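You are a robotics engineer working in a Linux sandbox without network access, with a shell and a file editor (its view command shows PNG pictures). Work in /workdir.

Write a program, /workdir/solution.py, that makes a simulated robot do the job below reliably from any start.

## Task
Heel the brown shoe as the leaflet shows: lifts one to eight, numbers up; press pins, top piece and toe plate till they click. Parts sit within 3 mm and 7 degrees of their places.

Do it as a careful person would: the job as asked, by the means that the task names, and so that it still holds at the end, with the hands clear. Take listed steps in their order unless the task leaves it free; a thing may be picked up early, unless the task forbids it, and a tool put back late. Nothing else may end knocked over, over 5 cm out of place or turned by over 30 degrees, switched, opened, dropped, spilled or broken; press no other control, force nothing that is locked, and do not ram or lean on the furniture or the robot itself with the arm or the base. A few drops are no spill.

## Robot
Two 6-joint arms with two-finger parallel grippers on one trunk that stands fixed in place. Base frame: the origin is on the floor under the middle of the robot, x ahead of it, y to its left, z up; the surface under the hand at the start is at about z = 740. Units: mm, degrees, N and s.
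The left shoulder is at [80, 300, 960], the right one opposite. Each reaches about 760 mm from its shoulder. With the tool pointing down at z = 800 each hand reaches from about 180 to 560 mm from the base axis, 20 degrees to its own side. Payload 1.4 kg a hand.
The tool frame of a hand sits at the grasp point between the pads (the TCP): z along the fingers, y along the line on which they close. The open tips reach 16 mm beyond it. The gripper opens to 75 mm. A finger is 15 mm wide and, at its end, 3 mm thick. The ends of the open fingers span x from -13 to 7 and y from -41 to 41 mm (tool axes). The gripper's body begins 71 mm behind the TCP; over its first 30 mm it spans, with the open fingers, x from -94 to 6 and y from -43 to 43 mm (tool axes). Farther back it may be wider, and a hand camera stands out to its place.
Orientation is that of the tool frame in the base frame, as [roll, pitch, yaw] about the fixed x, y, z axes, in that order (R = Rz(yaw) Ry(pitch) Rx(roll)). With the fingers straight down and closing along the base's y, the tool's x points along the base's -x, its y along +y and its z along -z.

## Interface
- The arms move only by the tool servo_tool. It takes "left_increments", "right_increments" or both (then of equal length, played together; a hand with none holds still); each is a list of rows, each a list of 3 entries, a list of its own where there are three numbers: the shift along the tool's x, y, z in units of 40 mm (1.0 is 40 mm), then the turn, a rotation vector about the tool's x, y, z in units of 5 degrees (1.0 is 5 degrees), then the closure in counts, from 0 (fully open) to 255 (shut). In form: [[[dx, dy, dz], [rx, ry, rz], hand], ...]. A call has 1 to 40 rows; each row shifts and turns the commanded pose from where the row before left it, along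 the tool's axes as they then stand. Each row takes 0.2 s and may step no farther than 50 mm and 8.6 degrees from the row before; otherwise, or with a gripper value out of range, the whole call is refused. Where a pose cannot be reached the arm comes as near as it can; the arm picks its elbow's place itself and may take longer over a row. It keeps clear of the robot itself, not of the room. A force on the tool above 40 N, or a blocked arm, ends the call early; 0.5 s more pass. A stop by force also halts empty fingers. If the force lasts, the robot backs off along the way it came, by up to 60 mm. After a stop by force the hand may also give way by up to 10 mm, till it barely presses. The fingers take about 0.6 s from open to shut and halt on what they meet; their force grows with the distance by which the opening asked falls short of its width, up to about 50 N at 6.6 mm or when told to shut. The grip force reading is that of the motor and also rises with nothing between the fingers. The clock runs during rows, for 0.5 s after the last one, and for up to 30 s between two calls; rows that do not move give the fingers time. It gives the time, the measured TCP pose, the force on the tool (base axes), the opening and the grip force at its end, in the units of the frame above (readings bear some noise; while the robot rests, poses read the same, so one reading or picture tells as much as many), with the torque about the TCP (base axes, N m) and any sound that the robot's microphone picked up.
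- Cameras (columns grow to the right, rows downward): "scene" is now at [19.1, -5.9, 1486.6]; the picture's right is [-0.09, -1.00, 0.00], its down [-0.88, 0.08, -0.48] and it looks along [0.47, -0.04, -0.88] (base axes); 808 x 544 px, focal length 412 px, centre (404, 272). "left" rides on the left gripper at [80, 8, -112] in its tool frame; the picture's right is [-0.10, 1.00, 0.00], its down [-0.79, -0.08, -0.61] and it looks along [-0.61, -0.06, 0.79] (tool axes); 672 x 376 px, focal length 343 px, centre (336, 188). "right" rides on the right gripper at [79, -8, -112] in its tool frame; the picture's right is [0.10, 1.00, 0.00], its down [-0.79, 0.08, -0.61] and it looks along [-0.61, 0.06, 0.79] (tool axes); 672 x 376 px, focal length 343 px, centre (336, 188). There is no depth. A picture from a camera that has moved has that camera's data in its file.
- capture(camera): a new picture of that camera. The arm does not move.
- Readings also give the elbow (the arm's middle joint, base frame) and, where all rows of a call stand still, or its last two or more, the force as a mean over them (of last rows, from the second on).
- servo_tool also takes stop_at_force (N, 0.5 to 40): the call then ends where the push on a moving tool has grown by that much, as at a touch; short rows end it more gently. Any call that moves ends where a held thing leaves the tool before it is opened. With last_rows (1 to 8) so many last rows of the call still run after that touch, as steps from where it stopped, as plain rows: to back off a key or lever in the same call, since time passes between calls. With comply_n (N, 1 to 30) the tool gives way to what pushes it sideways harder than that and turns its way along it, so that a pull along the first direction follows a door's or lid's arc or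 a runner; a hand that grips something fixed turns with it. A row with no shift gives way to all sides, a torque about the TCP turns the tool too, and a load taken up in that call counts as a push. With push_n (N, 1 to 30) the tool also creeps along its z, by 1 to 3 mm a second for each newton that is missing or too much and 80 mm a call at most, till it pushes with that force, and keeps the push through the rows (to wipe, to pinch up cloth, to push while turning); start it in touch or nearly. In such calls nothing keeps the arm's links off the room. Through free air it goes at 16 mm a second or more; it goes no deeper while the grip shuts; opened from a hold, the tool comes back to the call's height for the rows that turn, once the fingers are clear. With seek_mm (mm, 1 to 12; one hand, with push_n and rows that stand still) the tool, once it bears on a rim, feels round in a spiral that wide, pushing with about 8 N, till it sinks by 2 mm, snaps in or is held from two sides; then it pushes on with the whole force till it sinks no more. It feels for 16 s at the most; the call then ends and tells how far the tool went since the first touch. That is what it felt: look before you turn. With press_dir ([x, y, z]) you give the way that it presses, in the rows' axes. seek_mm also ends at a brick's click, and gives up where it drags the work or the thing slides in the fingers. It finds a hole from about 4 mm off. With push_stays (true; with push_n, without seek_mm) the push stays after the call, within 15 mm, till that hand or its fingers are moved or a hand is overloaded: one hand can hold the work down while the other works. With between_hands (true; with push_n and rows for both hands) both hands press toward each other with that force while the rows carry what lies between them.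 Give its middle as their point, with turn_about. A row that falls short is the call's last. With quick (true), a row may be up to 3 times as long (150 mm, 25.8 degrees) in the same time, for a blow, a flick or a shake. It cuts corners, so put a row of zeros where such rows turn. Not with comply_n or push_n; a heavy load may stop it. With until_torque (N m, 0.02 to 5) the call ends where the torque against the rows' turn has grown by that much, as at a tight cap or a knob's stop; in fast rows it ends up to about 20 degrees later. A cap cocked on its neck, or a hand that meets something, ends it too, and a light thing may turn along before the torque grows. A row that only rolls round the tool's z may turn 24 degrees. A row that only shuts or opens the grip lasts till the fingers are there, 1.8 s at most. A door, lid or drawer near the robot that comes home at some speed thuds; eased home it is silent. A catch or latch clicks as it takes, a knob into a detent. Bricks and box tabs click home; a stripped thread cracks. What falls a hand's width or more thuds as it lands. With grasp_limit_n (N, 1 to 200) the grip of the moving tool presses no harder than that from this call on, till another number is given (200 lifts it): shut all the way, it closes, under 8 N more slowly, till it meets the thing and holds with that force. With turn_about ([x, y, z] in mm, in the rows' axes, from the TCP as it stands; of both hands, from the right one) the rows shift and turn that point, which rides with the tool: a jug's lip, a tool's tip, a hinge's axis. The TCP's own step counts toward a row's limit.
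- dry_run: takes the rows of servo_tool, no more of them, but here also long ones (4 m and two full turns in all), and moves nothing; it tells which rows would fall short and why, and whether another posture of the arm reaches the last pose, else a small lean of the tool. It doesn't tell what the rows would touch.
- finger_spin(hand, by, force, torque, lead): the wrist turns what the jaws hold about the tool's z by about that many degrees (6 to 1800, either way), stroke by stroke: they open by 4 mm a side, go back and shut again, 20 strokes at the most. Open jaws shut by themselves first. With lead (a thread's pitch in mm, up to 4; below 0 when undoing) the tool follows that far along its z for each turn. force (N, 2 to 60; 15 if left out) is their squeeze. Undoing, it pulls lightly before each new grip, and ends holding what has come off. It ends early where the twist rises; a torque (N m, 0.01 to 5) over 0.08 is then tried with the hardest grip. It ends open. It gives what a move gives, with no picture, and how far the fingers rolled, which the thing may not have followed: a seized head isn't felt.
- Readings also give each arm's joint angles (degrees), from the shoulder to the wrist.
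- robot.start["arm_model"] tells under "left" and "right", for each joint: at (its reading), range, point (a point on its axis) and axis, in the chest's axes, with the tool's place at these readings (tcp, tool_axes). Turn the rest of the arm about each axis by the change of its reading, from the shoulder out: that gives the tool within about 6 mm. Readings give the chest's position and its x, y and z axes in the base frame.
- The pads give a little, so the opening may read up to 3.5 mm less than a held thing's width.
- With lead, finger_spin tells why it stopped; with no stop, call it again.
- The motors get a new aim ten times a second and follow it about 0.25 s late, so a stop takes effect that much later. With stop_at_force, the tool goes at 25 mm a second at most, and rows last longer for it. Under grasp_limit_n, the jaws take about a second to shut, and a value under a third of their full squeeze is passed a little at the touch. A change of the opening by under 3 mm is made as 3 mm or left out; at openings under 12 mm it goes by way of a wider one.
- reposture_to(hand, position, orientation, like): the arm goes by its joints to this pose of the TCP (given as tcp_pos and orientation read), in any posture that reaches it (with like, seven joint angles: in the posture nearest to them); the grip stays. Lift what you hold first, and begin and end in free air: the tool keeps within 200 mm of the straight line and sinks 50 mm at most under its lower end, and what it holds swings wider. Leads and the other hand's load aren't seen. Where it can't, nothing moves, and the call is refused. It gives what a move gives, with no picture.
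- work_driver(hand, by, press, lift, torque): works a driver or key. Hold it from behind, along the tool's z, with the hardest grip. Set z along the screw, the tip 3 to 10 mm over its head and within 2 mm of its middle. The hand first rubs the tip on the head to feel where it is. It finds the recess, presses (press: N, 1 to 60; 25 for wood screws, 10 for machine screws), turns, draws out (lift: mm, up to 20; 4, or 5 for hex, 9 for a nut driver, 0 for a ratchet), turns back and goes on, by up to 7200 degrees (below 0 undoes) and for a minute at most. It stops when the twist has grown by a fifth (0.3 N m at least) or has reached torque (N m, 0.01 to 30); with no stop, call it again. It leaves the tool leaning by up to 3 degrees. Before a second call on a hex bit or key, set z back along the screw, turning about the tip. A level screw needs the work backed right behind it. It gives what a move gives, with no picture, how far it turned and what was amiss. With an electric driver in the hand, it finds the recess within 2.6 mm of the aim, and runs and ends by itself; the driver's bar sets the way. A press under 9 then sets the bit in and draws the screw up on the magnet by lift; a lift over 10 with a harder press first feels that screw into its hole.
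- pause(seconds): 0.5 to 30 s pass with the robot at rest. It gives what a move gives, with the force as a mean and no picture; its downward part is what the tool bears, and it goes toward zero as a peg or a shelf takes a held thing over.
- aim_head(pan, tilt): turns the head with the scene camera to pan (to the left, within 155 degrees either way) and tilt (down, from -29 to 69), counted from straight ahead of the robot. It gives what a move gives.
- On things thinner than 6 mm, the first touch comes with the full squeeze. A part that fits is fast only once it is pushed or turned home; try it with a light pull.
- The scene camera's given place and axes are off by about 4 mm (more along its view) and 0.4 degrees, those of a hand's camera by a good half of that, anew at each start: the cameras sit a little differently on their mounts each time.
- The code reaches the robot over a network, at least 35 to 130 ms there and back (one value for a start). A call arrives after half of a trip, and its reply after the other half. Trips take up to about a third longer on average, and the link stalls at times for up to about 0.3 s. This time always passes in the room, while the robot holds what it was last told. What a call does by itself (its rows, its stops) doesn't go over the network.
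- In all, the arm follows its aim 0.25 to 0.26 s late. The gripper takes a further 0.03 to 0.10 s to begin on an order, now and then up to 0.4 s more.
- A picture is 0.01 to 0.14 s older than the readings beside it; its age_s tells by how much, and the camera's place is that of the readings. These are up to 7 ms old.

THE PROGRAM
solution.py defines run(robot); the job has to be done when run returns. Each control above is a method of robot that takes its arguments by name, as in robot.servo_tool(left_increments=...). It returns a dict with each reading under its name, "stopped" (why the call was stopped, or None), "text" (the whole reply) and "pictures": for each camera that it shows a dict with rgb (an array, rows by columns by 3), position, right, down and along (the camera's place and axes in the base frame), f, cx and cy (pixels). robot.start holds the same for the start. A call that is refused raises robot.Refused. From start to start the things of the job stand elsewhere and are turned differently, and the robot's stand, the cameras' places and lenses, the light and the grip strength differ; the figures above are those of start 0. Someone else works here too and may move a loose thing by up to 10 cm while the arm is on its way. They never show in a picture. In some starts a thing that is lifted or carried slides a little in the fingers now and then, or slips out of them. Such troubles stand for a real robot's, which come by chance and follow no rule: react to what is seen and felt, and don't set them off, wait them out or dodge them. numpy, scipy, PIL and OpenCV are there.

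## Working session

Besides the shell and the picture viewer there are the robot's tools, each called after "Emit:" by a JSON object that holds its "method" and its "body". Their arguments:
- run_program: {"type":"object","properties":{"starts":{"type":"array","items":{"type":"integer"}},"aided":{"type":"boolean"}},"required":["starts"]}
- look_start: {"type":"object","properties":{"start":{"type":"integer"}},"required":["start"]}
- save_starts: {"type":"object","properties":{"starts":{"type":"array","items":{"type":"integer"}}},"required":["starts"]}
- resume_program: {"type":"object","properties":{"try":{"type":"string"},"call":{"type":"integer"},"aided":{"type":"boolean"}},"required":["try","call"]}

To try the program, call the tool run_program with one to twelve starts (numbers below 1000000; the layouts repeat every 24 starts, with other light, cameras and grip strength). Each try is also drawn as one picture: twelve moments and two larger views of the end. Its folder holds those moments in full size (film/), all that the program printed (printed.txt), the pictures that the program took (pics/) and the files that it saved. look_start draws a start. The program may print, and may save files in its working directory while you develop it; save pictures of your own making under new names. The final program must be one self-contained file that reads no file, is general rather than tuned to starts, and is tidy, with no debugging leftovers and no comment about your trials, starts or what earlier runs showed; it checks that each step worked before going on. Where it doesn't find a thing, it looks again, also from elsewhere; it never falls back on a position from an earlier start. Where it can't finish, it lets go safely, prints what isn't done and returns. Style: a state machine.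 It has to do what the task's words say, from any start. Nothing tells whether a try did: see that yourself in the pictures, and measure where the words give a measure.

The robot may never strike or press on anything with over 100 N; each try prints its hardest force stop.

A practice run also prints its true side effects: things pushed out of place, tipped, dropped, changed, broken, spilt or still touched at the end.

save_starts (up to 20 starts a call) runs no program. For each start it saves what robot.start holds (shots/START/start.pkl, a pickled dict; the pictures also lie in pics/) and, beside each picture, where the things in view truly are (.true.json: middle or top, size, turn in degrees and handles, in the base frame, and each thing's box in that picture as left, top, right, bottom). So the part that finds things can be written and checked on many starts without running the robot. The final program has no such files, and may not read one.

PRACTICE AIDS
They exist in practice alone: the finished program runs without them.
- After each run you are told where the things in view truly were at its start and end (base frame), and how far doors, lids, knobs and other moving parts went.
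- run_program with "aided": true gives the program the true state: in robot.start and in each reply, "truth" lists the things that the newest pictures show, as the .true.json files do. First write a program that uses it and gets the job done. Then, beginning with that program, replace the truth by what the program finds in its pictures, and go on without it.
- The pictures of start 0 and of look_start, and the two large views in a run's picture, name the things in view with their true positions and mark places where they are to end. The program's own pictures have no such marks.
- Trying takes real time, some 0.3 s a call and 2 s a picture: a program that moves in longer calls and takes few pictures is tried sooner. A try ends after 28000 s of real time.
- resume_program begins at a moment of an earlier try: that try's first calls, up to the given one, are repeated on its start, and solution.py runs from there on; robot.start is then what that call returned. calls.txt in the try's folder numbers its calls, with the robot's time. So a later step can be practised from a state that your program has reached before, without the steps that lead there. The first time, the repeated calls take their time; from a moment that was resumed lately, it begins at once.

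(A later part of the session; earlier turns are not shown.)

```bash
cd /workdir && wc -l src/*.py && cat src/1_*.py src/2_*.py
```

```text
   90 src/1_geometry.py
  169 src/2_shapes.py
  221 src/3_vision.py
  299 src/4_world.py
  154 src/5_arm.py
  159 src/6_bench.py
  302 src/7_job.py
 1394 total
"""Heels the brown shoe: two pins, lifts one to eight, the top piece and the toe plate.

The hand cameras find each thing by its outline. One Kalman filter holds the places of the
things together with the errors of the arms, and every picture refines both. A state machine
(class Job) takes the parts in the leaflet's order and checks each step before the next.
Units: mm, degrees, N. Poses are 4 x 4 matrices; a step is a small shift and turn (6 numbers).
"""
import enum
import functools
import itertools
from typing import NamedTuple

import cv2
import numpy as np

RAD = np.pi / 180
UP = np.array([0.0, 0.0, 1.0])


# ---------------------------------------------------------------- rigid motions

def unit(vectors):
    return vectors / (np.linalg.norm(vectors, axis=-1, keepdims=True) + 1e-12)


def turn(vector):
    return cv2.Rodrigues(np.asarray(vector, float) * RAD)[0]


def turn_of(rotation):
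    return cv2.Rodrigues(np.ascontiguousarray(rotation))[0].ravel() / RAD


def squared_up(axes):
    """The rotation whose columns are nearest to the three given axes."""
    u, _, v = np.linalg.svd(np.array(axes, float).T)
    return u @ v


def pose(rotation, position=(0, 0, 0)):
    result = np.eye(4)
    result[:3, :3], result[:3, 3] = rotation, position
    return result


def shift(x=0.0, y=0.0, z=0.0):
    return pose(np.eye(3), (x, y, z))


def spin(x=0.0, y=0.0, z=0.0):
    return pose(turn((x, y, z)))


def inverse(frame):
    return pose(frame[:3, :3].T, -frame[:3, :3].T @ frame[:3, 3])


def carry(frame, points):
    return np.asarray(points, float) @ frame[:3, :3].T + frame[:3, 3]


def step(values):
    return pose(turn(values[3:]), values[:3])


def step_between(first, second):
    change = inverse(first) @ second
    return np.r_[change[:3, 3], turn_of(change[:3, :3])]


def adjoint(frame):
    """Takes a step in the frame's own axes to the same motion about the outer origin."""
    result = np.zeros((6, 6))
    result[:3, :3] = result[3:, 3:] = frame[:3, :3]
    result[:3, 3:] = np.cross(frame[:3, 3], frame[:3, :3].T).T * RAD
    return result


def heading(vector):
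    return np.arctan2(vector[1], vector[0]) / RAD


def lean_of(frame):
    return np.arccos(np.clip(frame[2, 2], -1, 1)) / RAD


def levelled(frame):
    return pose(turn(UP * heading(frame[:3, 0])), frame[:3, 3])


# ---------------------------------------------------------------- shapes of the things
# Flat things and the shoe: origin on the top face between the two holes, x toward the back of
# the heel. Pins: origin at the lower end, z along the pin.

BOARD_Z = 749.0
REST_HEIGHT = 9.0
BLOCK_HEIGHT = 15.8
SEAT_HEIGHT = 122.8
LIFT_THICKNESS, TOP_THICKNESS, PLATE_THICKNESS, PEG_LENGTH = 4.5, 8.0, 3.5, 5.5
PIN_LENGTH, PIN_RADIUS, PIN_DEPTH = 51.0, 2.5, 10.5
HOLE_X, BREAST_X, BLOCK_HOLE_X = 11.0, -23.0, 22.5
TOE = np.array([-210.1, -4.0, 36.1])
STAND = np.array([(-91, 0, -117), (125, 60, 6)])  # middle and half size of the shoe's foot plate

SOLE = [
    (-124.7, 46.4, 36.1), (-133.2, 47.5, 36.1), (-143.4, 48.0, 36.1), (-156.1, 47.1, 36.1),
    (-166.4, 45.5, 36.1), (-176.4, 43.3, 36.1), (-188.7, 38.8, 36.1), (-203.5, 32.1, 36.1),
    (-211.2, 27.9, 36.1), (-225.0, 19.3, 36.1), (-229.5, 15.4, 36.1), (-233.6, 9.7, 36.1),
    (-233.6, -15.7, 36.1), (-228.4, -23.4, 36.1), (-221.1, -28.5, 36.1), (-213.1, -33.1, 36.1),
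    (-198.8, -39.8, 36.1), (-190.6, -42.6, 36.1), (-177.1, -46.2, 36.1), (-167.5, -46.8, 36.1),
    (-144.1, -46.3, 36.1), (-133.3, -44.1, 36.1), (-122.5, -39.2, 36.1), (-112.9, -34.8, 34.6),
    (-98.0, -29.2, 29.3), (-84.2, -24.8, 22.3), (-75.8, -24.0, 17.6), (-65.9, -24.4, 12.2),
    (-56.9, -25.2, 7.7), (-48.7, -26.1, 4.3), (-41.7, -26.9, 2.0), (-34.5, -28.0, 0.7),
    (-25.8, -29.8, 0), (-17.3, -31.5, 0), (-9.6, -32.7, 0), (23.2, -32.6, 0), (31.4, -30.3, 0),
    (39.6, -25.8, 0), (44.4, -21.6, 0), (48.3, -15.5, 0), (51.4, -5.9, 0), (51.5, 5.4, 0),
    (50.2, 10.5, 0), (47.4, 17.7, 0), (41.8, 24.7, 0), (32.2, 30.3, 0), (22.9, 32.9, 0),
    (11.2, 34.0, 0), (2.8, 34.5, 0), (-12.9, 34.5, 0), (-29.2, 34.0, 0.1), (-37.4, 33.7, 1.0),
    (-45.7, 33.8, 3.4), (-54.1, 34.1, 6.5), (-62.4, 34.5, 10.2), (-70.5, 35.2, 14.6),
    (-78.3, 36.1, 19.1), (-85.6, 37.6, 23.1), (-101.3, 42.0, 30.7), (-109.2, 43.8, 33.4),
    (-117.8, 45.4, 35.6)]
PLATE_HALF = [(7.2, 33.0), (-8.0, 24.7), (-17.1, 18.3), (-21.4, 11.9)]

# The numerals 1 to 8 as 12 x 16 bitmaps of 1 mm dots; each lift bears its numeral twice.
NUMERALS = [np.unpackbits(np.frombuffer(bytes.fromhex(bits), np.uint8)).reshape(16, 12) for bits in (
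    "0000701f03702700700700700700700700700703fe3fe000",
    "0001f83fc79e70e00e01e03c0780f01e03c07807fe7fe7fe",
    "0001f83fc71c70e00c01c0780f801c00e20e70e3fc3fc000",
    "00003c07c07c0fc0dc19c39c31c61cffffff01c01c01c000",
    "0003fc3fc3003003003783fc30e00e00600e70e3fc1f8000",
    "0001f83fc79c7007007f8ffc79c70e70e70e71e3fc3f80e0",
    "0007fe7fe00e00c01c0180380700700e00e00e00c00c0000",
    "0003fc7fc71e70e70e39c1f83fc70e70e70e70e7fe3fc0f0")]
NUMERAL_Y = (13.1, -13.9)

# The hand, in its tool frame; a finger's y counts from its inner face.
FINGERTIP = np.array([2.0, 0.0, 12.3])  # the middle of a finger's rounded end
FINGERTIP_RADIUS = 4.0
FINGER_LINES = [((6.15, 2.31, 15.14), (6.31, 7.22, -12.88), 12),
                ((6.31, 7.22, -12.88), (6.70, 20.09, -44.59), 16),
                ((-2.37, -0.04, 16.80), (-16.80, -0.09, 1.31), 10),
                ((-16.80, -0.09, 1.31), (-48.40, 1.85, -35.20), 12)]
FINGER_HULL = [(6, 0, 16), (6, 2.5, 15), (-2, 0, 16), (-17, 0, 1), (-78, 2, -70), (6.5, 7.2, -13),
               (7, 0, -70), (7, 20, -45), (7, 24, -56), (7, 24, -70)]


def both_fingers(points, opening):
    points = np.asarray(points, float) + (0, opening / 2, 0)
    return [points, points * (1, -1, 1)]


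def along_line(start, end, count):
    start, end = np.array(start, float), np.array(end, float)
    shares = (np.arange(count)[:, None] + 0.5) / count
    return start + shares * (end - start), np.tile(unit(end - start), (count, 1))


def joined(pieces):
    return tuple(np.concatenate(column) for column in zip(*pieces))


class Slab:
    """A plate with a counterclockwise outline, round holes or rivets, and a colour or number."""
    size_doubt = 0.003

    def __init__(self, outline, thickness, marks, radius, face, spacing=2.5, depth=None, plain=False):
        self.outline = np.array([(*corner, 0)[:3] for corner in outline], float)
        self.thickness, self.face = thickness, face
        self.rim, self.rim_way = joined(
            along_line(a, b, max(1, round(np.linalg.norm(b - a) / spacing)))
            for a, b in zip(self.outline, np.roll(self.outline, -1, 0)))
        ring = np.array([turn(UP * angle)[:, 0] for angle in range(0, 360, 30)])
        self.marks = [(mark + radius * ring, np.cross(UP, ring)) for mark in np.array(marks, float)]
        self.corners = np.vstack([self.outline, self.outline - UP * (depth or thickness)])
        self.middle = (self.outline.min(0) + self.outline.max(0)) / 2
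        self.size = np.ptp(self.outline, axis=0)
        self.plain = ((self.rim - self.middle) * (0.75, 0.35, 1) + self.middle)[:None if plain else 0:7]
        self.doubt = np.r_[0.1, 0.1, 0.1, 25 / self.size[1], 25 / self.size[0], 8 / self.size.max()]

    def edges(self, eye, focal):
        """Points and directions of the edges that stand apart when seen from the eye."""
        sight = eye - self.rim
        wall = unit(np.cross(sight, self.rim_way))[:, 2] * self.thickness
        wall *= focal / np.linalg.norm(sight, axis=1)
        lower = wall > 3.5
        upper = (lower | (wall < 0.6)) & (unit(sight)[:, 2] > 0.15)
        return joined([(self.rim[upper], self.rim_way[upper]), *self.marks,
                       (self.rim[lower] - UP * self.thickness, self.rim_way[lower])])

    def hulls(self):
        return [self.corners]


class Rod:
    """A pin with chamfered ends, whose lower part may be sunk in a hole."""
    middle = UP * PIN_LENGTH / 2
    size = np.full(2, 2 * PIN_RADIUS)
    doubt = np.array([0.15, 0.15, 0.4, 0.5, 0.5, 1000])
    size_doubt = 0.05
    sunk = 0.0

    @property
    def corners(self):
        return np.array(list(itertools.product((-2, 2), (-2, 2), (self.sunk, PIN_LENGTH))), float)

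    def edges(self, eye, focal):
        side = unit(np.cross(UP, eye))
        pieces = [along_line(way * PIN_RADIUS + (self.sunk + 2) * UP, way * PIN_RADIUS + (PIN_LENGTH - 2) * UP,
                             int(0.6 * (PIN_LENGTH - self.sunk))) for way in (side, -side)]
        for end, outward in ((PIN_LENGTH, UP), (0, -UP))[:1 if self.sunk else 2]:
            sight = unit(eye - end * UP)
            ahead = unit(outward - sight * (outward @ sight))
            ways = np.array([turn(sight * angle) @ ahead for angle in range(-45, 46, 15)])
            radial = unit(ways * (1, 1, 0))
            face, shoulder = radial * (PIN_RADIUS - 1), radial * PIN_RADIUS - outward
            points = np.where(((face - shoulder) * ways).sum(1, keepdims=True) > 0, face, shoulder)
            pieces.append((points + end * UP, np.cross(sight, ways)))
        return joined(pieces)

    def hulls(self):
        return [self.corners]


class Fingers:
    """The two fingers of a hand at its present opening."""
    middle = np.zeros(3)
    doubt = np.array([0.2, 0.2, 0.2, 0.2, 0.2, 0.2])
    size_doubt = 0.002
    opening = 0.0

    def edges(self, eye, focal):
        return joined(along_line(*line, count) for *ends, count in FINGER_LINES
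                      for line in both_fingers(ends, self.opening))

    def hulls(self):
        return both_fingers(FINGER_HULL, self.opening)


def heel_outline(layer):
    radius = 31.0 - layer
    centre = BREAST_X + 72.55 - 2.6 * layer - radius
    back = [(centre + radius * np.cos(a), radius * np.sin(a)) for a in np.linspace(-90, 90, 25) * RAD]
    return [(BREAST_X, radius), (BREAST_X, -radius), *back]


HEEL_HOLES = [(-HOLE_X, 0, 0), (HOLE_X, 0, 0)]
RIVETS = [(0, -10, 0), (0, 10, 0)]
PINS = ["pin 1", "pin 2"]
LIFTS = [f"lift {number}" for number in range(1, 9)]
SHAPES = {
    "shoe": Slab(SOLE, 4.5, [*HEEL_HOLES, *(TOE + RIVETS)], 2.9, "tan, drilled", spacing=3.5, depth=50, plain=True),
    "block": Slab([(42.5, 15), (-42.5, 15), (-42.5, -15), (42.5, -15)], BLOCK_HEIGHT,
                  [(-BLOCK_HOLE_X, 0, 0), (BLOCK_HOLE_X, 0, 0)], 3.2, "tan, drilled"),
    **{name: Slab(heel_outline(layer), LIFT_THICKNESS, HEEL_HOLES, 2.95, layer)
       for layer, name in enumerate(LIFTS, 1)},
    "top piece": Slab(heel_outline(9), TOP_THICKNESS, [], 0, "black"),
    "toe plate": Slab(PLATE_HALF + [(x, -y) for x, y in PLATE_HALF[::-1]], PLATE_THICKNESS, RIVETS, 2.7, "grey"),
    **{name: Rod() for name in PINS}}
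```

```bash
cd /workdir && cat src/3_*.py
```

```text
# ---------------------------------------------------------------- pictures

class Match(NamedTuple):
    """A shape fitted to a picture: its pose in the camera's frame, and how sure that is."""
    frame: np.ndarray
    spread: np.ndarray
    pull: np.ndarray = np.zeros(6)  # how much farther the picture alone would take it
    share: float = 1.0  # of the edges in view, those that were found
    seen: float = 1.0  # of all edges, those in view


class Picture:
    """A picture of a hand camera, in which shapes are searched for and fitted."""
    DIRECTIONS = 12
    FEWEST_POINTS = 16
    HAND_ROW = 0.77  # below this share of the rows a picture shows only the hand

    def __init__(self, shot):
        self.focal = shot["f"]
        self.centre = np.array([shot["cx"], shot["cy"]]) - 0.5
        colours = cv2.GaussianBlur(np.asarray(shot["rgb"], np.float32), (0, 0), 0.7)
        colours = colours[:int(len(colours) * self.HAND_ROW)]
        self.colours = colours * np.float32(150 / max(np.percentile(colours.mean(2), 75), 40))
        self.size = np.array(colours.shape[1::-1])
        slopes = np.stack([cv2.Sobel(self.colours, -1, *order) for order in ((1, 0), (0, 1))], -1)
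        strongest = (slopes ** 2).sum(-1).argmax(-1)
        slopes = np.take_along_axis(slopes, strongest[..., None, None], 2)[:, :, 0]
        whole = slopes.astype(np.int16)
        rows, columns = np.nonzero(cv2.Canny(whole[..., 0].copy(), whole[..., 1].copy(), 24, 44, L2gradient=True))
        self.edge_pixels = np.c_[columns, rows]
        self.edge_ways = unit(slopes[rows, columns][:, ::-1] * (-1, 1))
        self.edge_maps = self.direction_maps(self.edge_pixels, self.edge_ways, self.size, 2.0)

    def project(self, points):
        return points[..., :2] / np.maximum(points[..., 2:], 5) * self.focal + self.centre

    def on_level(self, camera, pixels, height):
        rays = np.c_[(pixels - self.centre) / self.focal, np.ones(len(pixels))] @ camera[:3, :3].T
        return camera[:2, 3] + rays[:, :2] * (height - camera[2, 3]) / np.minimum(rays[:, 2:], -0.05)

    def sample(self, pixels):
        pixels = pixels.astype(np.float32)
        return cv2.remap(self.colours, pixels[..., 0], pixels[..., 1], cv2.INTER_CUBIC,
                         borderMode=cv2.BORDER_REPLICATE)

    def cover(self, hulls):
        """A mask of what the given convex bodies (in the camera's frame) hide."""
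        mask = np.zeros(self.size[::-1], np.uint8)
        for hull in hulls:
            hull = hull[hull[:, 2] > 15]
            if len(hull) > 2:
                cv2.fillConvexPoly(mask, cv2.convexHull(self.project(hull).round().astype(np.int32)), 1)
        return cv2.dilate(mask, np.ones((9, 9), np.uint8))

    def shows(self, points, hidden):
        pixels = self.project(points)
        inside = (points[:, 2] > 40) & (pixels > 4).all(1) & (pixels < self.size - 5).all(1)
        columns, rows = np.clip(pixels, 0, self.size - 1).astype(int).T
        return inside & (hidden[rows, columns] == 0)

    def bins(self, ways):
        return np.round(heading(ways.T) / 180 * self.DIRECTIONS).astype(int) % self.DIRECTIONS

    def direction_maps(self, cells, ways, size, slack):
        """For each direction, a map of how near an edge of about that direction is."""
        inside = (cells >= 0).all(1) & (cells < size).all(1)
        maps = []
        for angle in np.arange(self.DIRECTIONS) * np.pi / self.DIRECTIONS:
            chosen = cells[inside & (np.abs(ways @ (np.cos(angle), np.sin(angle))) > 0.95)]
            free = np.ones(size[::-1], np.uint8)
            free[chosen[:, 1], chosen[:, 0]] = 0
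            distance = np.minimum(cv2.distanceTransform(free, cv2.DIST_L2, 3), 5 * slack)
            maps.append(np.exp(-0.5 * (distance / slack) ** 2))
        return np.array(maps, np.float32)

    def outline(self, shape, frame, hidden):
        """Visible edge points: pixels, directions, pixel change per step, and the share in view."""
        points, ways = shape.edges(inverse(frame)[:3, 3], self.focal)
        shown = self.shows(carry(frame, points), hidden)
        points, ways = points[shown], ways[shown]
        pixels = self.project(carry(frame, points))
        moves = [*np.eye(3), *(np.cross(axis, points) * RAD for axis in np.eye(3)), ways]
        change = np.stack([self.project(carry(frame, points + 0.01 * move)) - pixels for move in moves], -1)
        return pixels, unit(change[..., 6]), change[..., :6] * 100, shown.mean()

    def edge_offsets(self, pixels, ways, reach):
        """How far across each model edge the picture's edge lies, and whether there is one."""
        offsets = np.arange(-reach - 1, reach + 1.01, 0.5)
        across = pixels[:, None] + offsets[:, None] * (ways[:, None, ::-1] * (-1, 1))
        profile = sum(self.sample(across + along * ways[:, None]) for along in (-1, 0, 1)) / 3
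        slope = np.linalg.norm(profile[:, 2:] - profile[:, :-2], axis=2) / np.sqrt(3)
        before, here, after, offsets = slope[:, :-2], slope[:, 1:-1], slope[:, 2:], offsets[2:-2]
        worth = np.minimum(here, 10) * np.exp(-0.5 * (offsets / (0.6 * reach)) ** 2)
        worth *= (here >= before) & (here > after) & (here > 2.5)
        best = np.arange(len(pixels)), worth.argmax(1)
        bend = np.minimum(before[best] - 2 * here[best] + after[best], -1e-6)
        fine = np.clip(0.25 * (before[best] - after[best]) / bend, -0.25, 0.25)
        return offsets[best[1]] + fine, worth[best] > 0

    def best_shift(self, pixels, ways, spread):
        reach = int(min(3.5 * np.sqrt(spread.diagonal().max()) + 2, 45))
        maps = np.pad(self.edge_maps, ((0, 0), (reach, reach), (reach, reach)))
        span = 2 * reach + 1
        votes = sum(maps[way, row:row + span, column:column + span]
                    for (column, row), way in zip(pixels.round().astype(int), self.bins(ways)))
        shifts = np.mgrid[:span, :span][::-1].reshape(2, -1).T - reach
        oddness = (shifts @ np.linalg.inv(spread) * shifts).sum(1)
        return shifts[(votes.ravel() / len(pixels) - 0.01 * oddness).argmax()]

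    def fit(self, shape, expected, spread, hidden):
        """Fits the shape near the expected pose, whose covariance is spread."""
        pixels, _, change, _ = self.outline(shape, expected, hidden)
        if len(pixels) < self.FEWEST_POINTS:
            return None
        common = change.mean(0)
        wander = common @ spread @ common.T + 0.1 * np.eye(2)
        gain = spread @ common.T @ np.linalg.inv(wander)
        root = np.linalg.cholesky(spread - gain @ common @ spread + 1e-6 * np.eye(6))
        _, sizes, modes = np.linalg.svd(change.reshape(-1, 6) @ root / np.sqrt(len(pixels)), full_matrices=False)
        starts = itertools.product(*[(0, 1, -1, 2, -2)[:1 + 2 * int(size / 2.5)] for size in sizes[:2]])
        reaches = (7, 5, 4, 3, 2, 2) if sizes[0] > 4 else (5, 3, 2, 2) if sizes[0] > 1 else (3, 2, 2)
        best = None
        for start in sorted(starts, key=np.linalg.norm):
            moved = root @ (start @ modes[:2])
            pixels, ways, _, _ = self.outline(shape, expected @ step(moved), hidden)
            if len(pixels) >= self.FEWEST_POINTS:
                moved += gain @ self.best_shift(pixels, ways, wander)
                match = self.refine(shape, expected, spread, hidden, moved, reaches)
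                if match and not (best and best.share >= match.share):
                    best = match
                if best and best.share > 0.93:
                    break
        return best

    def refine(self, shape, expected, spread, hidden, moved, reaches):
        stiffness = np.linalg.inv(spread + 1e-6 * np.eye(6))
        for reach in reaches:
            pixels, ways, change, seen = self.outline(shape, expected @ step(moved), hidden)
            if len(pixels) < self.FEWEST_POINTS:
                return None
            misses, found = self.edge_offsets(pixels, ways, reach)
            slopes = np.einsum("ni,nij->nj", ways[:, ::-1] * (-1, 1), change)
            for scale in (reach / 2, reach / 4, reach / 5):
                weighted = slopes.T * found / (1 + (misses / scale) ** 2) / (reach / 4) ** 2
                better = np.linalg.solve(weighted @ slopes + stiffness, weighted @ misses - stiffness @ moved)
                moved, misses = moved + better, misses - slopes @ better
        frame = expected @ step(moved)
        noise = np.linalg.inv(weighted @ slopes + 1e-3 * np.eye(6))
        depth = np.r_[inverse(frame)[:3, 3] * shape.size_doubt, 0, 0, 0]
        return Match(frame, noise + np.diag(shape.doubt ** 2) + np.outer(depth, depth), noise @ weighted @ misses,
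                     (found & (np.abs(misses) < 0.9)).mean(), seen)

    def candidates(self, camera, hidden, shapes, height, cell, count=4):
        """For each shape, the likeliest poses in which it lies flat with its origin at that height."""
        free = hidden[self.edge_pixels[:, 1], self.edge_pixels[:, 0]] == 0
        pixels, onward = self.edge_pixels[free], (self.edge_pixels + self.edge_ways)[free]
        spots = self.on_level(camera, pixels, height)
        spots = spots[np.linalg.norm(spots - camera[:2, 3], axis=1) < 1.7 * (camera[2, 3] - height)]
        if len(spots) < 20:
            return [[] for _ in shapes]
        low, size = spots.min(0), (np.ptp(spots, axis=0) / cell).astype(int) + 1
        margin = int(max(np.linalg.norm(shape.size) for shape in shapes) / 2 / cell) + 2

        @functools.cache
        def maps_at(rise):
            spots = self.on_level(camera, pixels, height + rise)
            ways = unit(self.on_level(camera, onward, height + rise) - spots)
            maps = self.direction_maps(((spots - low) / cell).round().astype(int) + margin, ways, size + 2 * margin, 1)
            return [*(maps - 0.7 * maps.mean(0)), -maps.max(0)]

        def votes(shape, rotation):
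            chosen = np.linspace(0, len(shape.rim) - 1, 44).astype(int)
            points = np.vstack([shape.rim[chosen], shape.plain])
            kinds = [*self.bins(shape.rim_way[chosen] @ rotation.T)] + [-1] * len(shape.plain)
            cells = ((points - shape.middle) @ rotation[:2].T / cell).round().astype(int) + margin
            return sum(maps_at(12 * round(z / 12))[kind][y:y + size[1], x:x + size[0]]
                       for (x, y), kind, z in zip(cells, kinds, points[:, 2])) / len(chosen)

        turns = [turn(UP * angle) for angle in range(0, 360, 6)]
        results = []
        for shape in shapes:
            scores = np.array([votes(shape, rotation) for rotation in turns])
            best, found = scores.max(0), []
            while len(found) < count and best.max() > 0.15:
                y, x = np.unravel_index(best.argmax(), best.shape)
                middle = pose(turns[scores[:, y, x].argmax()], (*(low + np.array([x, y]) * cell), height))
                found.append(middle @ shift(*-shape.middle[:2]))
                cv2.circle(best, (int(x), int(y)), 6, 0, -1)
            results.append(found)
        return results

    def number(self, frame):
        """The number on the lift at that pose, or None. Odd numbers are dark, even ones light."""
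        y, x = np.mgrid[-8.5:9, 6.5:-7:-1]
        patches = [self.sample(self.project(carry(frame, np.dstack([x, y + middle, 0 * x])))).mean(2)
                   for middle in NUMERAL_Y]
        likeness = [max(((-1) ** number * cv2.matchTemplate(
            patch, cv2.GaussianBlur(numeral.astype(np.float32), (0, 0), 0.8), cv2.TM_CCOEFF_NORMED)).max()
            for patch in patches) for number, numeral in enumerate(NUMERALS, 1)]
        return int(np.argmax(likeness)) + 1 if max(likeness) > 0.7 else None

    def face(self, shape, frame, hidden):
        """What the top face of the shape shows: a lift's number, else its colour."""
        if isinstance(shape.face, int):
            return self.number(frame)
        points = carry(frame, np.vstack([shape.middle + share * (shape.rim - shape.middle) for share in (0.5, 0.8)]))
        points = points[self.shows(points, hidden)]
        if not len(points):
            return None
        red, green, blue = np.median(self.sample(self.project(points)[None])[0], axis=0)
        if blue > 1.45 * red + 5:
            return "blue"
        if blue > 0.8 * red - 3:
            return "black" if green < 70 else "grey"
        if green < 0.66 * red:
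            return "red"
        holes = carry(frame, np.reshape([ring.mean(0) for ring, _ in shape.marks], (-1, 3)))
        holes = self.project(holes[self.shows(holes, hidden)])
        return "tan, drilled" if len(holes) > 1 and self.sample(holes[None])[..., 0].max() < 0.85 * red else "tan"
```

```bash
cd /workdir && cat src/4_*.py
```

```text
# ---------------------------------------------------------------- arms and things, as estimated

class Chain:
    """The kinematics of one arm, as its readings give them."""

    def __init__(self, start, side):
        model = start["arm_model"][side]
        self.joints = [index for index, (low, high) in enumerate(model["range"]) if high > low]
        chest = pose(squared_up(start["chest axes"]), start["chest position"])
        self.zero, self.limits, points, axes = (
            np.array(model[key], float)[self.joints] for key in ("at", "range", "point", "axis"))
        self.points, self.axes = carry(chest, points), unit(axes @ chest[:3, :3].T)
        self.tool = chest @ pose(squared_up(model["tool_axes"]), model["tcp"])

    def forward(self, angles):
        """The tool's pose, and its motion about the origin for one degree of each joint."""
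        rotation, position, axes, points = np.eye(3), np.zeros(3), [], []
        for axis, point, angle in zip(self.axes, self.points, angles - self.zero):
            axes.append(rotation @ axis)
            points.append(rotation @ point + position)
            rotation = rotation @ turn(axis * angle)
            position = points[-1] - rotation @ point
        return pose(rotation, position) @ self.tool, np.c_[np.cross(points, axes) * RAD, axes].T

    def solve(self, goal, angles=None):
        """Joint angles for a pose of the tool, near the given ones, or None."""
        if angles is None:
            angles = np.r_[heading(goal[:3, 3] - 150 * goal[:3, 2] - self.points[0]) * self.axes[0, 2], self.zero[1:]]
        for _ in range(25):
            tool, motion = self.forward(angles)
            miss = step_between(tool, goal)
            if np.abs(miss).max() < 0.005:
                return angles
            weights = np.array([1, 1, 1, 4, 4, 4])
            slopes = adjoint(inverse(tool)) @ motion * weights[:, None]
            change = np.linalg.solve(slopes.T @ slopes + 0.01 * np.eye(6), slopes.T @ (miss * weights))
            angles = angles + change * min(1, 25 / np.abs(change).max())
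        return None


class Filter:
    """A Kalman filter over all unknown errors."""

    def __init__(self):
        self.values, self.spread = np.zeros(0), np.zeros((0, 0))

    def add(self, doubts):
        slots = slice(len(self.values), len(self.values) + len(doubts))
        self.values, self.spread = np.pad(self.values, (0, len(doubts))), np.pad(self.spread, (0, len(doubts)))
        self.fade(slots, 0, doubts)
        return slots

    def fade(self, slots, kept, doubts):
        """Keeps that share of what is known about the slots and adds new doubt."""
        kept = np.broadcast_to(kept, len(doubts))
        self.values[slots] *= kept
        self.spread[slots] *= kept[:, None]
        self.spread[:, slots] *= kept
        self.spread[slots, slots] += np.diag(np.square(doubts))

    def relation(self, viewer, body):
        """The body's pose in the viewer's frame, and how it steps with each unknown."""
        (origin, origin_slopes), (frame, slopes) = viewer.estimate(), body.estimate()
        return inverse(origin) @ frame, adjoint(inverse(frame)) @ (slopes - origin_slopes)

    def learn(self, camera, body, match, most_oddness=40):
        """Takes in a match unless it is at odds with what is known."""
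        before = self.values.copy()
        for _ in range(3):
            frame, slopes = self.relation(camera, body)
            news = step_between(frame, match.frame) + match.pull + slopes @ (self.values - before)
            weight = np.linalg.inv(slopes @ self.spread @ slopes.T + match.spread)
            gain = self.spread @ slopes.T @ weight
            self.values = before + gain @ news
        if news @ weight @ news > most_oddness:
            self.values = before
            return False
        self.spread -= gain @ slopes @ self.spread
        self.spread = (self.spread + self.spread.T) / 2
        return True

    def estimate(self):
        """The room itself, as the parent of all that lies free."""
        return np.eye(4), np.zeros((6, len(self.values)))


class Body:
    """Something with an uncertain pose on a parent: the room, a hand or another body."""

    def __init__(self, knowledge, name, shape):
        self.knowledge, self.name, self.shape = knowledge, name, shape
        self.slots = knowledge.add(np.zeros(6))
        self.parent = self.local = self.last_seen = None

    def put(self, parent, local, doubts):
        self.parent, self.local = parent, local
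        self.knowledge.fade(self.slots, 0, doubts)

    def loosen(self, doubts):
        self.knowledge.fade(self.slots, 1, doubts)

    def forget(self):
        """Gives up its place, and only remembers where to begin a search."""
        self.parent, self.last_seen = None, self.frame

    def hand_to(self, parent, doubts):
        """Leaves the body where it is, but lets it ride with another parent from now on."""
        knowledge = self.knowledge
        mapping = np.eye(len(knowledge.values))
        self.local, mapping[self.slots] = knowledge.relation(parent, self)
        self.parent = parent
        knowledge.values[self.slots] = 0
        knowledge.spread = mapping @ knowledge.spread @ mapping.T
        self.loosen(doubts)

    def estimate(self):
        if not self.parent:
            return self.last_seen, self.knowledge.estimate()[1]
        origin, slopes = self.parent.estimate()
        frame = origin @ self.local @ step(self.knowledge.values[self.slots])
        slopes[:, self.slots] += adjoint(frame)
        return frame, slopes

    @property
    def frame(self):
        return self.estimate()[0]


class Hand:
    """Where a hand truly is: its readings, with joint offsets, sag, slack and a shifted base."""
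    SLACK = np.array([0.15, 0.1, 0.1, 0.15, 0.15, 0.15])

    def __init__(self, knowledge, start, side):
        self.knowledge, self.name, self.shape = knowledge, side, Fingers()
        self.chain = Chain(start, side)
        self.offsets = knowledge.add([0.6, 1.5, 1.5, 3.5, 1.5, 2.0])
        self.sag = knowledge.add([0, 0.8, 1.2, 1.5, 1.0, 1.5])
        self.slack = knowledge.add(self.SLACK)
        self.base = knowledge.add([12, 8, 10])
        self.read(start)
        self.last_angles = self.angles
        shot = start["pictures"][side]
        lens = pose(squared_up([shot["right"], shot["down"], shot["along"]]), shot["position"])
        self.camera = Body(knowledge, "camera", None)
        self.camera.put(self, inverse(self.reading) @ lens, [1.4, 1.4, 2.7, 0.25, 0.25, 0.25])

    def read(self, reply):
        roll, pitch, yaw = reply[self.name + "_orientation"]
        self.reading = shift(*reply[self.name + "_tcp_pos"]) @ spin(z=yaw) @ spin(y=pitch) @ spin(x=roll)
        angles = np.array(reply[self.name + "_joint angles"], float)[self.chain.joints]
        solved = self.chain.solve(self.reading, angles)
        self.angles = angles if solved is None else solved
        self.opening = self.shape.opening = reply[self.name + "_opening"]
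        self.force = np.array(reply.get(self.name + "_mean force", reply[self.name + "_force"]), float)

    def drift(self):
        """The slack in the joints changes as they move."""
        moved = np.abs(self.angles - self.last_angles)
        lost = np.full(6, 0.01 + (np.linalg.norm(moved) / 25) ** 2)
        lost[0] += 0.03 + 2 * moved[0]
        kept = np.exp(-lost)
        self.knowledge.fade(self.slack, kept, self.SLACK * np.sqrt(1 - kept ** 2))
        self.last_angles = self.angles

    def levers(self, angles):
        tool, motion = self.chain.forward(angles)
        return (adjoint(shift(*-tool[:3, 3])) @ motion)[2] / 7

    def joint_errors(self, levers):
        values = self.knowledge.values
        return values[self.offsets] + values[self.slack] + values[self.sag] * levers

    def estimate(self, angles=None):
        angles = self.angles if angles is None else angles
        levers = self.levers(angles)
        tool, motion = self.chain.forward(angles + self.joint_errors(levers))
        base = shift(*self.knowledge.values[self.base])
        slopes = np.zeros((6, len(self.knowledge.values)))
        slopes[:, self.offsets] = slopes[:, self.slack] = adjoint(base) @ motion
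        slopes[:, self.sag] = slopes[:, self.offsets] * levers
        slopes[:3, self.base] = np.eye(3)
        return base @ tool, slopes

    @property
    def frame(self):
        return self.estimate()[0]

    def angles_for(self, goal):
        """The readings at which the tool truly has that pose, or None."""
        angles = self.chain.solve(shift(*-self.knowledge.values[self.base]) @ goal)
        if angles is None:
            return None
        rough = angles - self.joint_errors(self.levers(angles))
        return angles - self.joint_errors(self.levers(rough))


class World:
    """All the things of the job, and how pictures tell where they are."""
    GOOD_SHARE = 0.6

    def __init__(self):
        self.room = Filter()
        self.things = {name: Body(self.room, name, shape) for name, shape in SHAPES.items()}
        self.shoe, self.block = self.things["shoe"], self.things["block"]
        self.buried = set()

    def known(self):
        return [thing for thing in self.things.values() if thing.parent and thing not in self.buried
                and (self.shoe.parent or thing.parent is not self.shoe)]

    def hidden(self, hand, picture, body):
        """A mask of what hides the body: the fingers and all things that reach higher."""
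        def top(thing):
            return thing.frame[2, 3] if thing is self.shoe else carry(thing.frame, thing.shape.corners)[:, 2].max()

        front = []
        if body is not hand:
            level = top(body) + 2
            front = [thing for thing in self.things.values() if thing.parent and top(thing) > level]
            if body.parent is not hand or body.name in PINS:
                front.append(hand)
        view = inverse(hand.camera.frame)
        return picture.cover([carry(view @ other.frame, hull) for other in front for hull in other.shape.hulls()])

    def match(self, hand, picture, body):
        expected, slopes = self.room.relation(hand.camera, body)
        return picture.fit(body.shape, expected, slopes @ self.room.spread @ slopes.T,
                           self.hidden(hand, picture, body))

    def track(self, hand, picture, body):
        """Looks for the body where it is expected; tells whether it is there."""
        match = self.match(hand, picture, body)
        return bool(match and match.share > self.GOOD_SHARE and match.seen > (0.1 if body is self.shoe else 0.2)
                    and self.room.learn(hand.camera, body, match))

    def follow(self, hand, picture, body):
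        """Looks for a body that may have slid or tipped a little; tells whether it is found."""
        before = self.room.spread.copy()
        for share in (0.3, 1):
            body.loosen(share * self.play_of(body))
            match = self.match(hand, picture, body)
            if match and match.share > 0.75 and match.seen > 0.25 and self.room.learn(hand.camera, body, match):
                return True
        self.room.spread = before
        return False

    def play_of(self, body):
        """How far a body may slide and turn unnoticed, by what holds it."""
        if body.parent is self.room:
            return np.array([6, 6, 0.2 if body is self.shoe else 4, 0.3, 0.3, 5])
        if isinstance(body.parent, Hand):
            return np.array([5, 5, 4, 10, 10, 0] if body.name in PINS else [1, 5, 3, 12, 4, 5])
        return np.array([0.5, 0.5, 4, 3, 3, 0] if body.name in PINS else [1, 1, 10, 5, 5, 3])

    def track_all(self, hand, picture):
        view = inverse(hand.camera.frame)
        nothing = picture.cover([])
        near = [thing for thing in self.known()
                if picture.shows(carry(view @ thing.frame, thing.shape.corners), nothing).any()
                and np.linalg.norm((view @ thing.frame)[:3, 3]) < (260 if thing.name in PINS else 450)]
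        return [thing for thing in near if self.track(hand, picture, thing)]

    def vacant(self, frame):
        """Whether no known thing is in that place."""
        if self.shoe.parent and (np.abs(carry(inverse(self.shoe.frame), frame[:3, 3]) - STAND[0]) < STAND[1])[:2].all():
            return False
        return all(np.linalg.norm((thing.frame - frame)[:3, 3]) > 20
                   for thing in self.known() if thing is not self.block and thing.name not in PINS)

    def verify(self, hand, picture, thing, guess, doubts):
        """Takes the guessed place of a flat thing if its outline and face are seen there."""
        thing.put(self.room, guess, doubts)
        match, hidden = self.match(hand, picture, thing), self.hidden(hand, picture, thing)
        thing.parent = None
        least = {self.shoe: 0.87, self.block: 0.8}.get(thing, 0.72)
        if not (match and match.share > least and match.seen > 0.65 and self.vacant(guess)
                and picture.face(thing.shape, match.frame, hidden) == thing.shape.face):
            return False
        thing.put(self.room, guess, [40, 40, *doubts[2:5], 15])
        if not self.room.learn(hand.camera, thing, match, 20):
            thing.parent = None
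        return thing.parent is not None

    def discover(self, hand, picture, things):
        """Searches the whole picture for those of the flat things whose places are not known."""
        parts = [thing for thing in things if thing not in (self.shoe, self.block) and thing.name not in PINS]
        searches = [(parts, 11.0, 6.0, 2.0, 0), ([self.block], BLOCK_HEIGHT, 0.5, 2.0, 0)]
        searches += [([self.shoe], SEAT_HEIGHT, 0.5, 5.0, tip) for tip in (0, 2, -2, 4, -4)]
        hidden = picture.cover([carry(inverse(hand.camera.frame) @ hand.frame, hull) for hull in hand.shape.hulls()])
        for group, height, height_doubt, cell, tip in searches:
            group = [thing for thing in group if thing in things and not thing.parent]
            if group:
                guesses = picture.candidates(hand.camera.frame @ spin(x=tip), hidden,
                                             [thing.shape for thing in group], BOARD_Z + height, cell)
                for thing, frames in zip(group, guesses):
                    any(self.verify(hand, picture, thing, frame, [cell, cell, height_doubt, 0.2, 0.2, 5])
                        for frame in frames)
```

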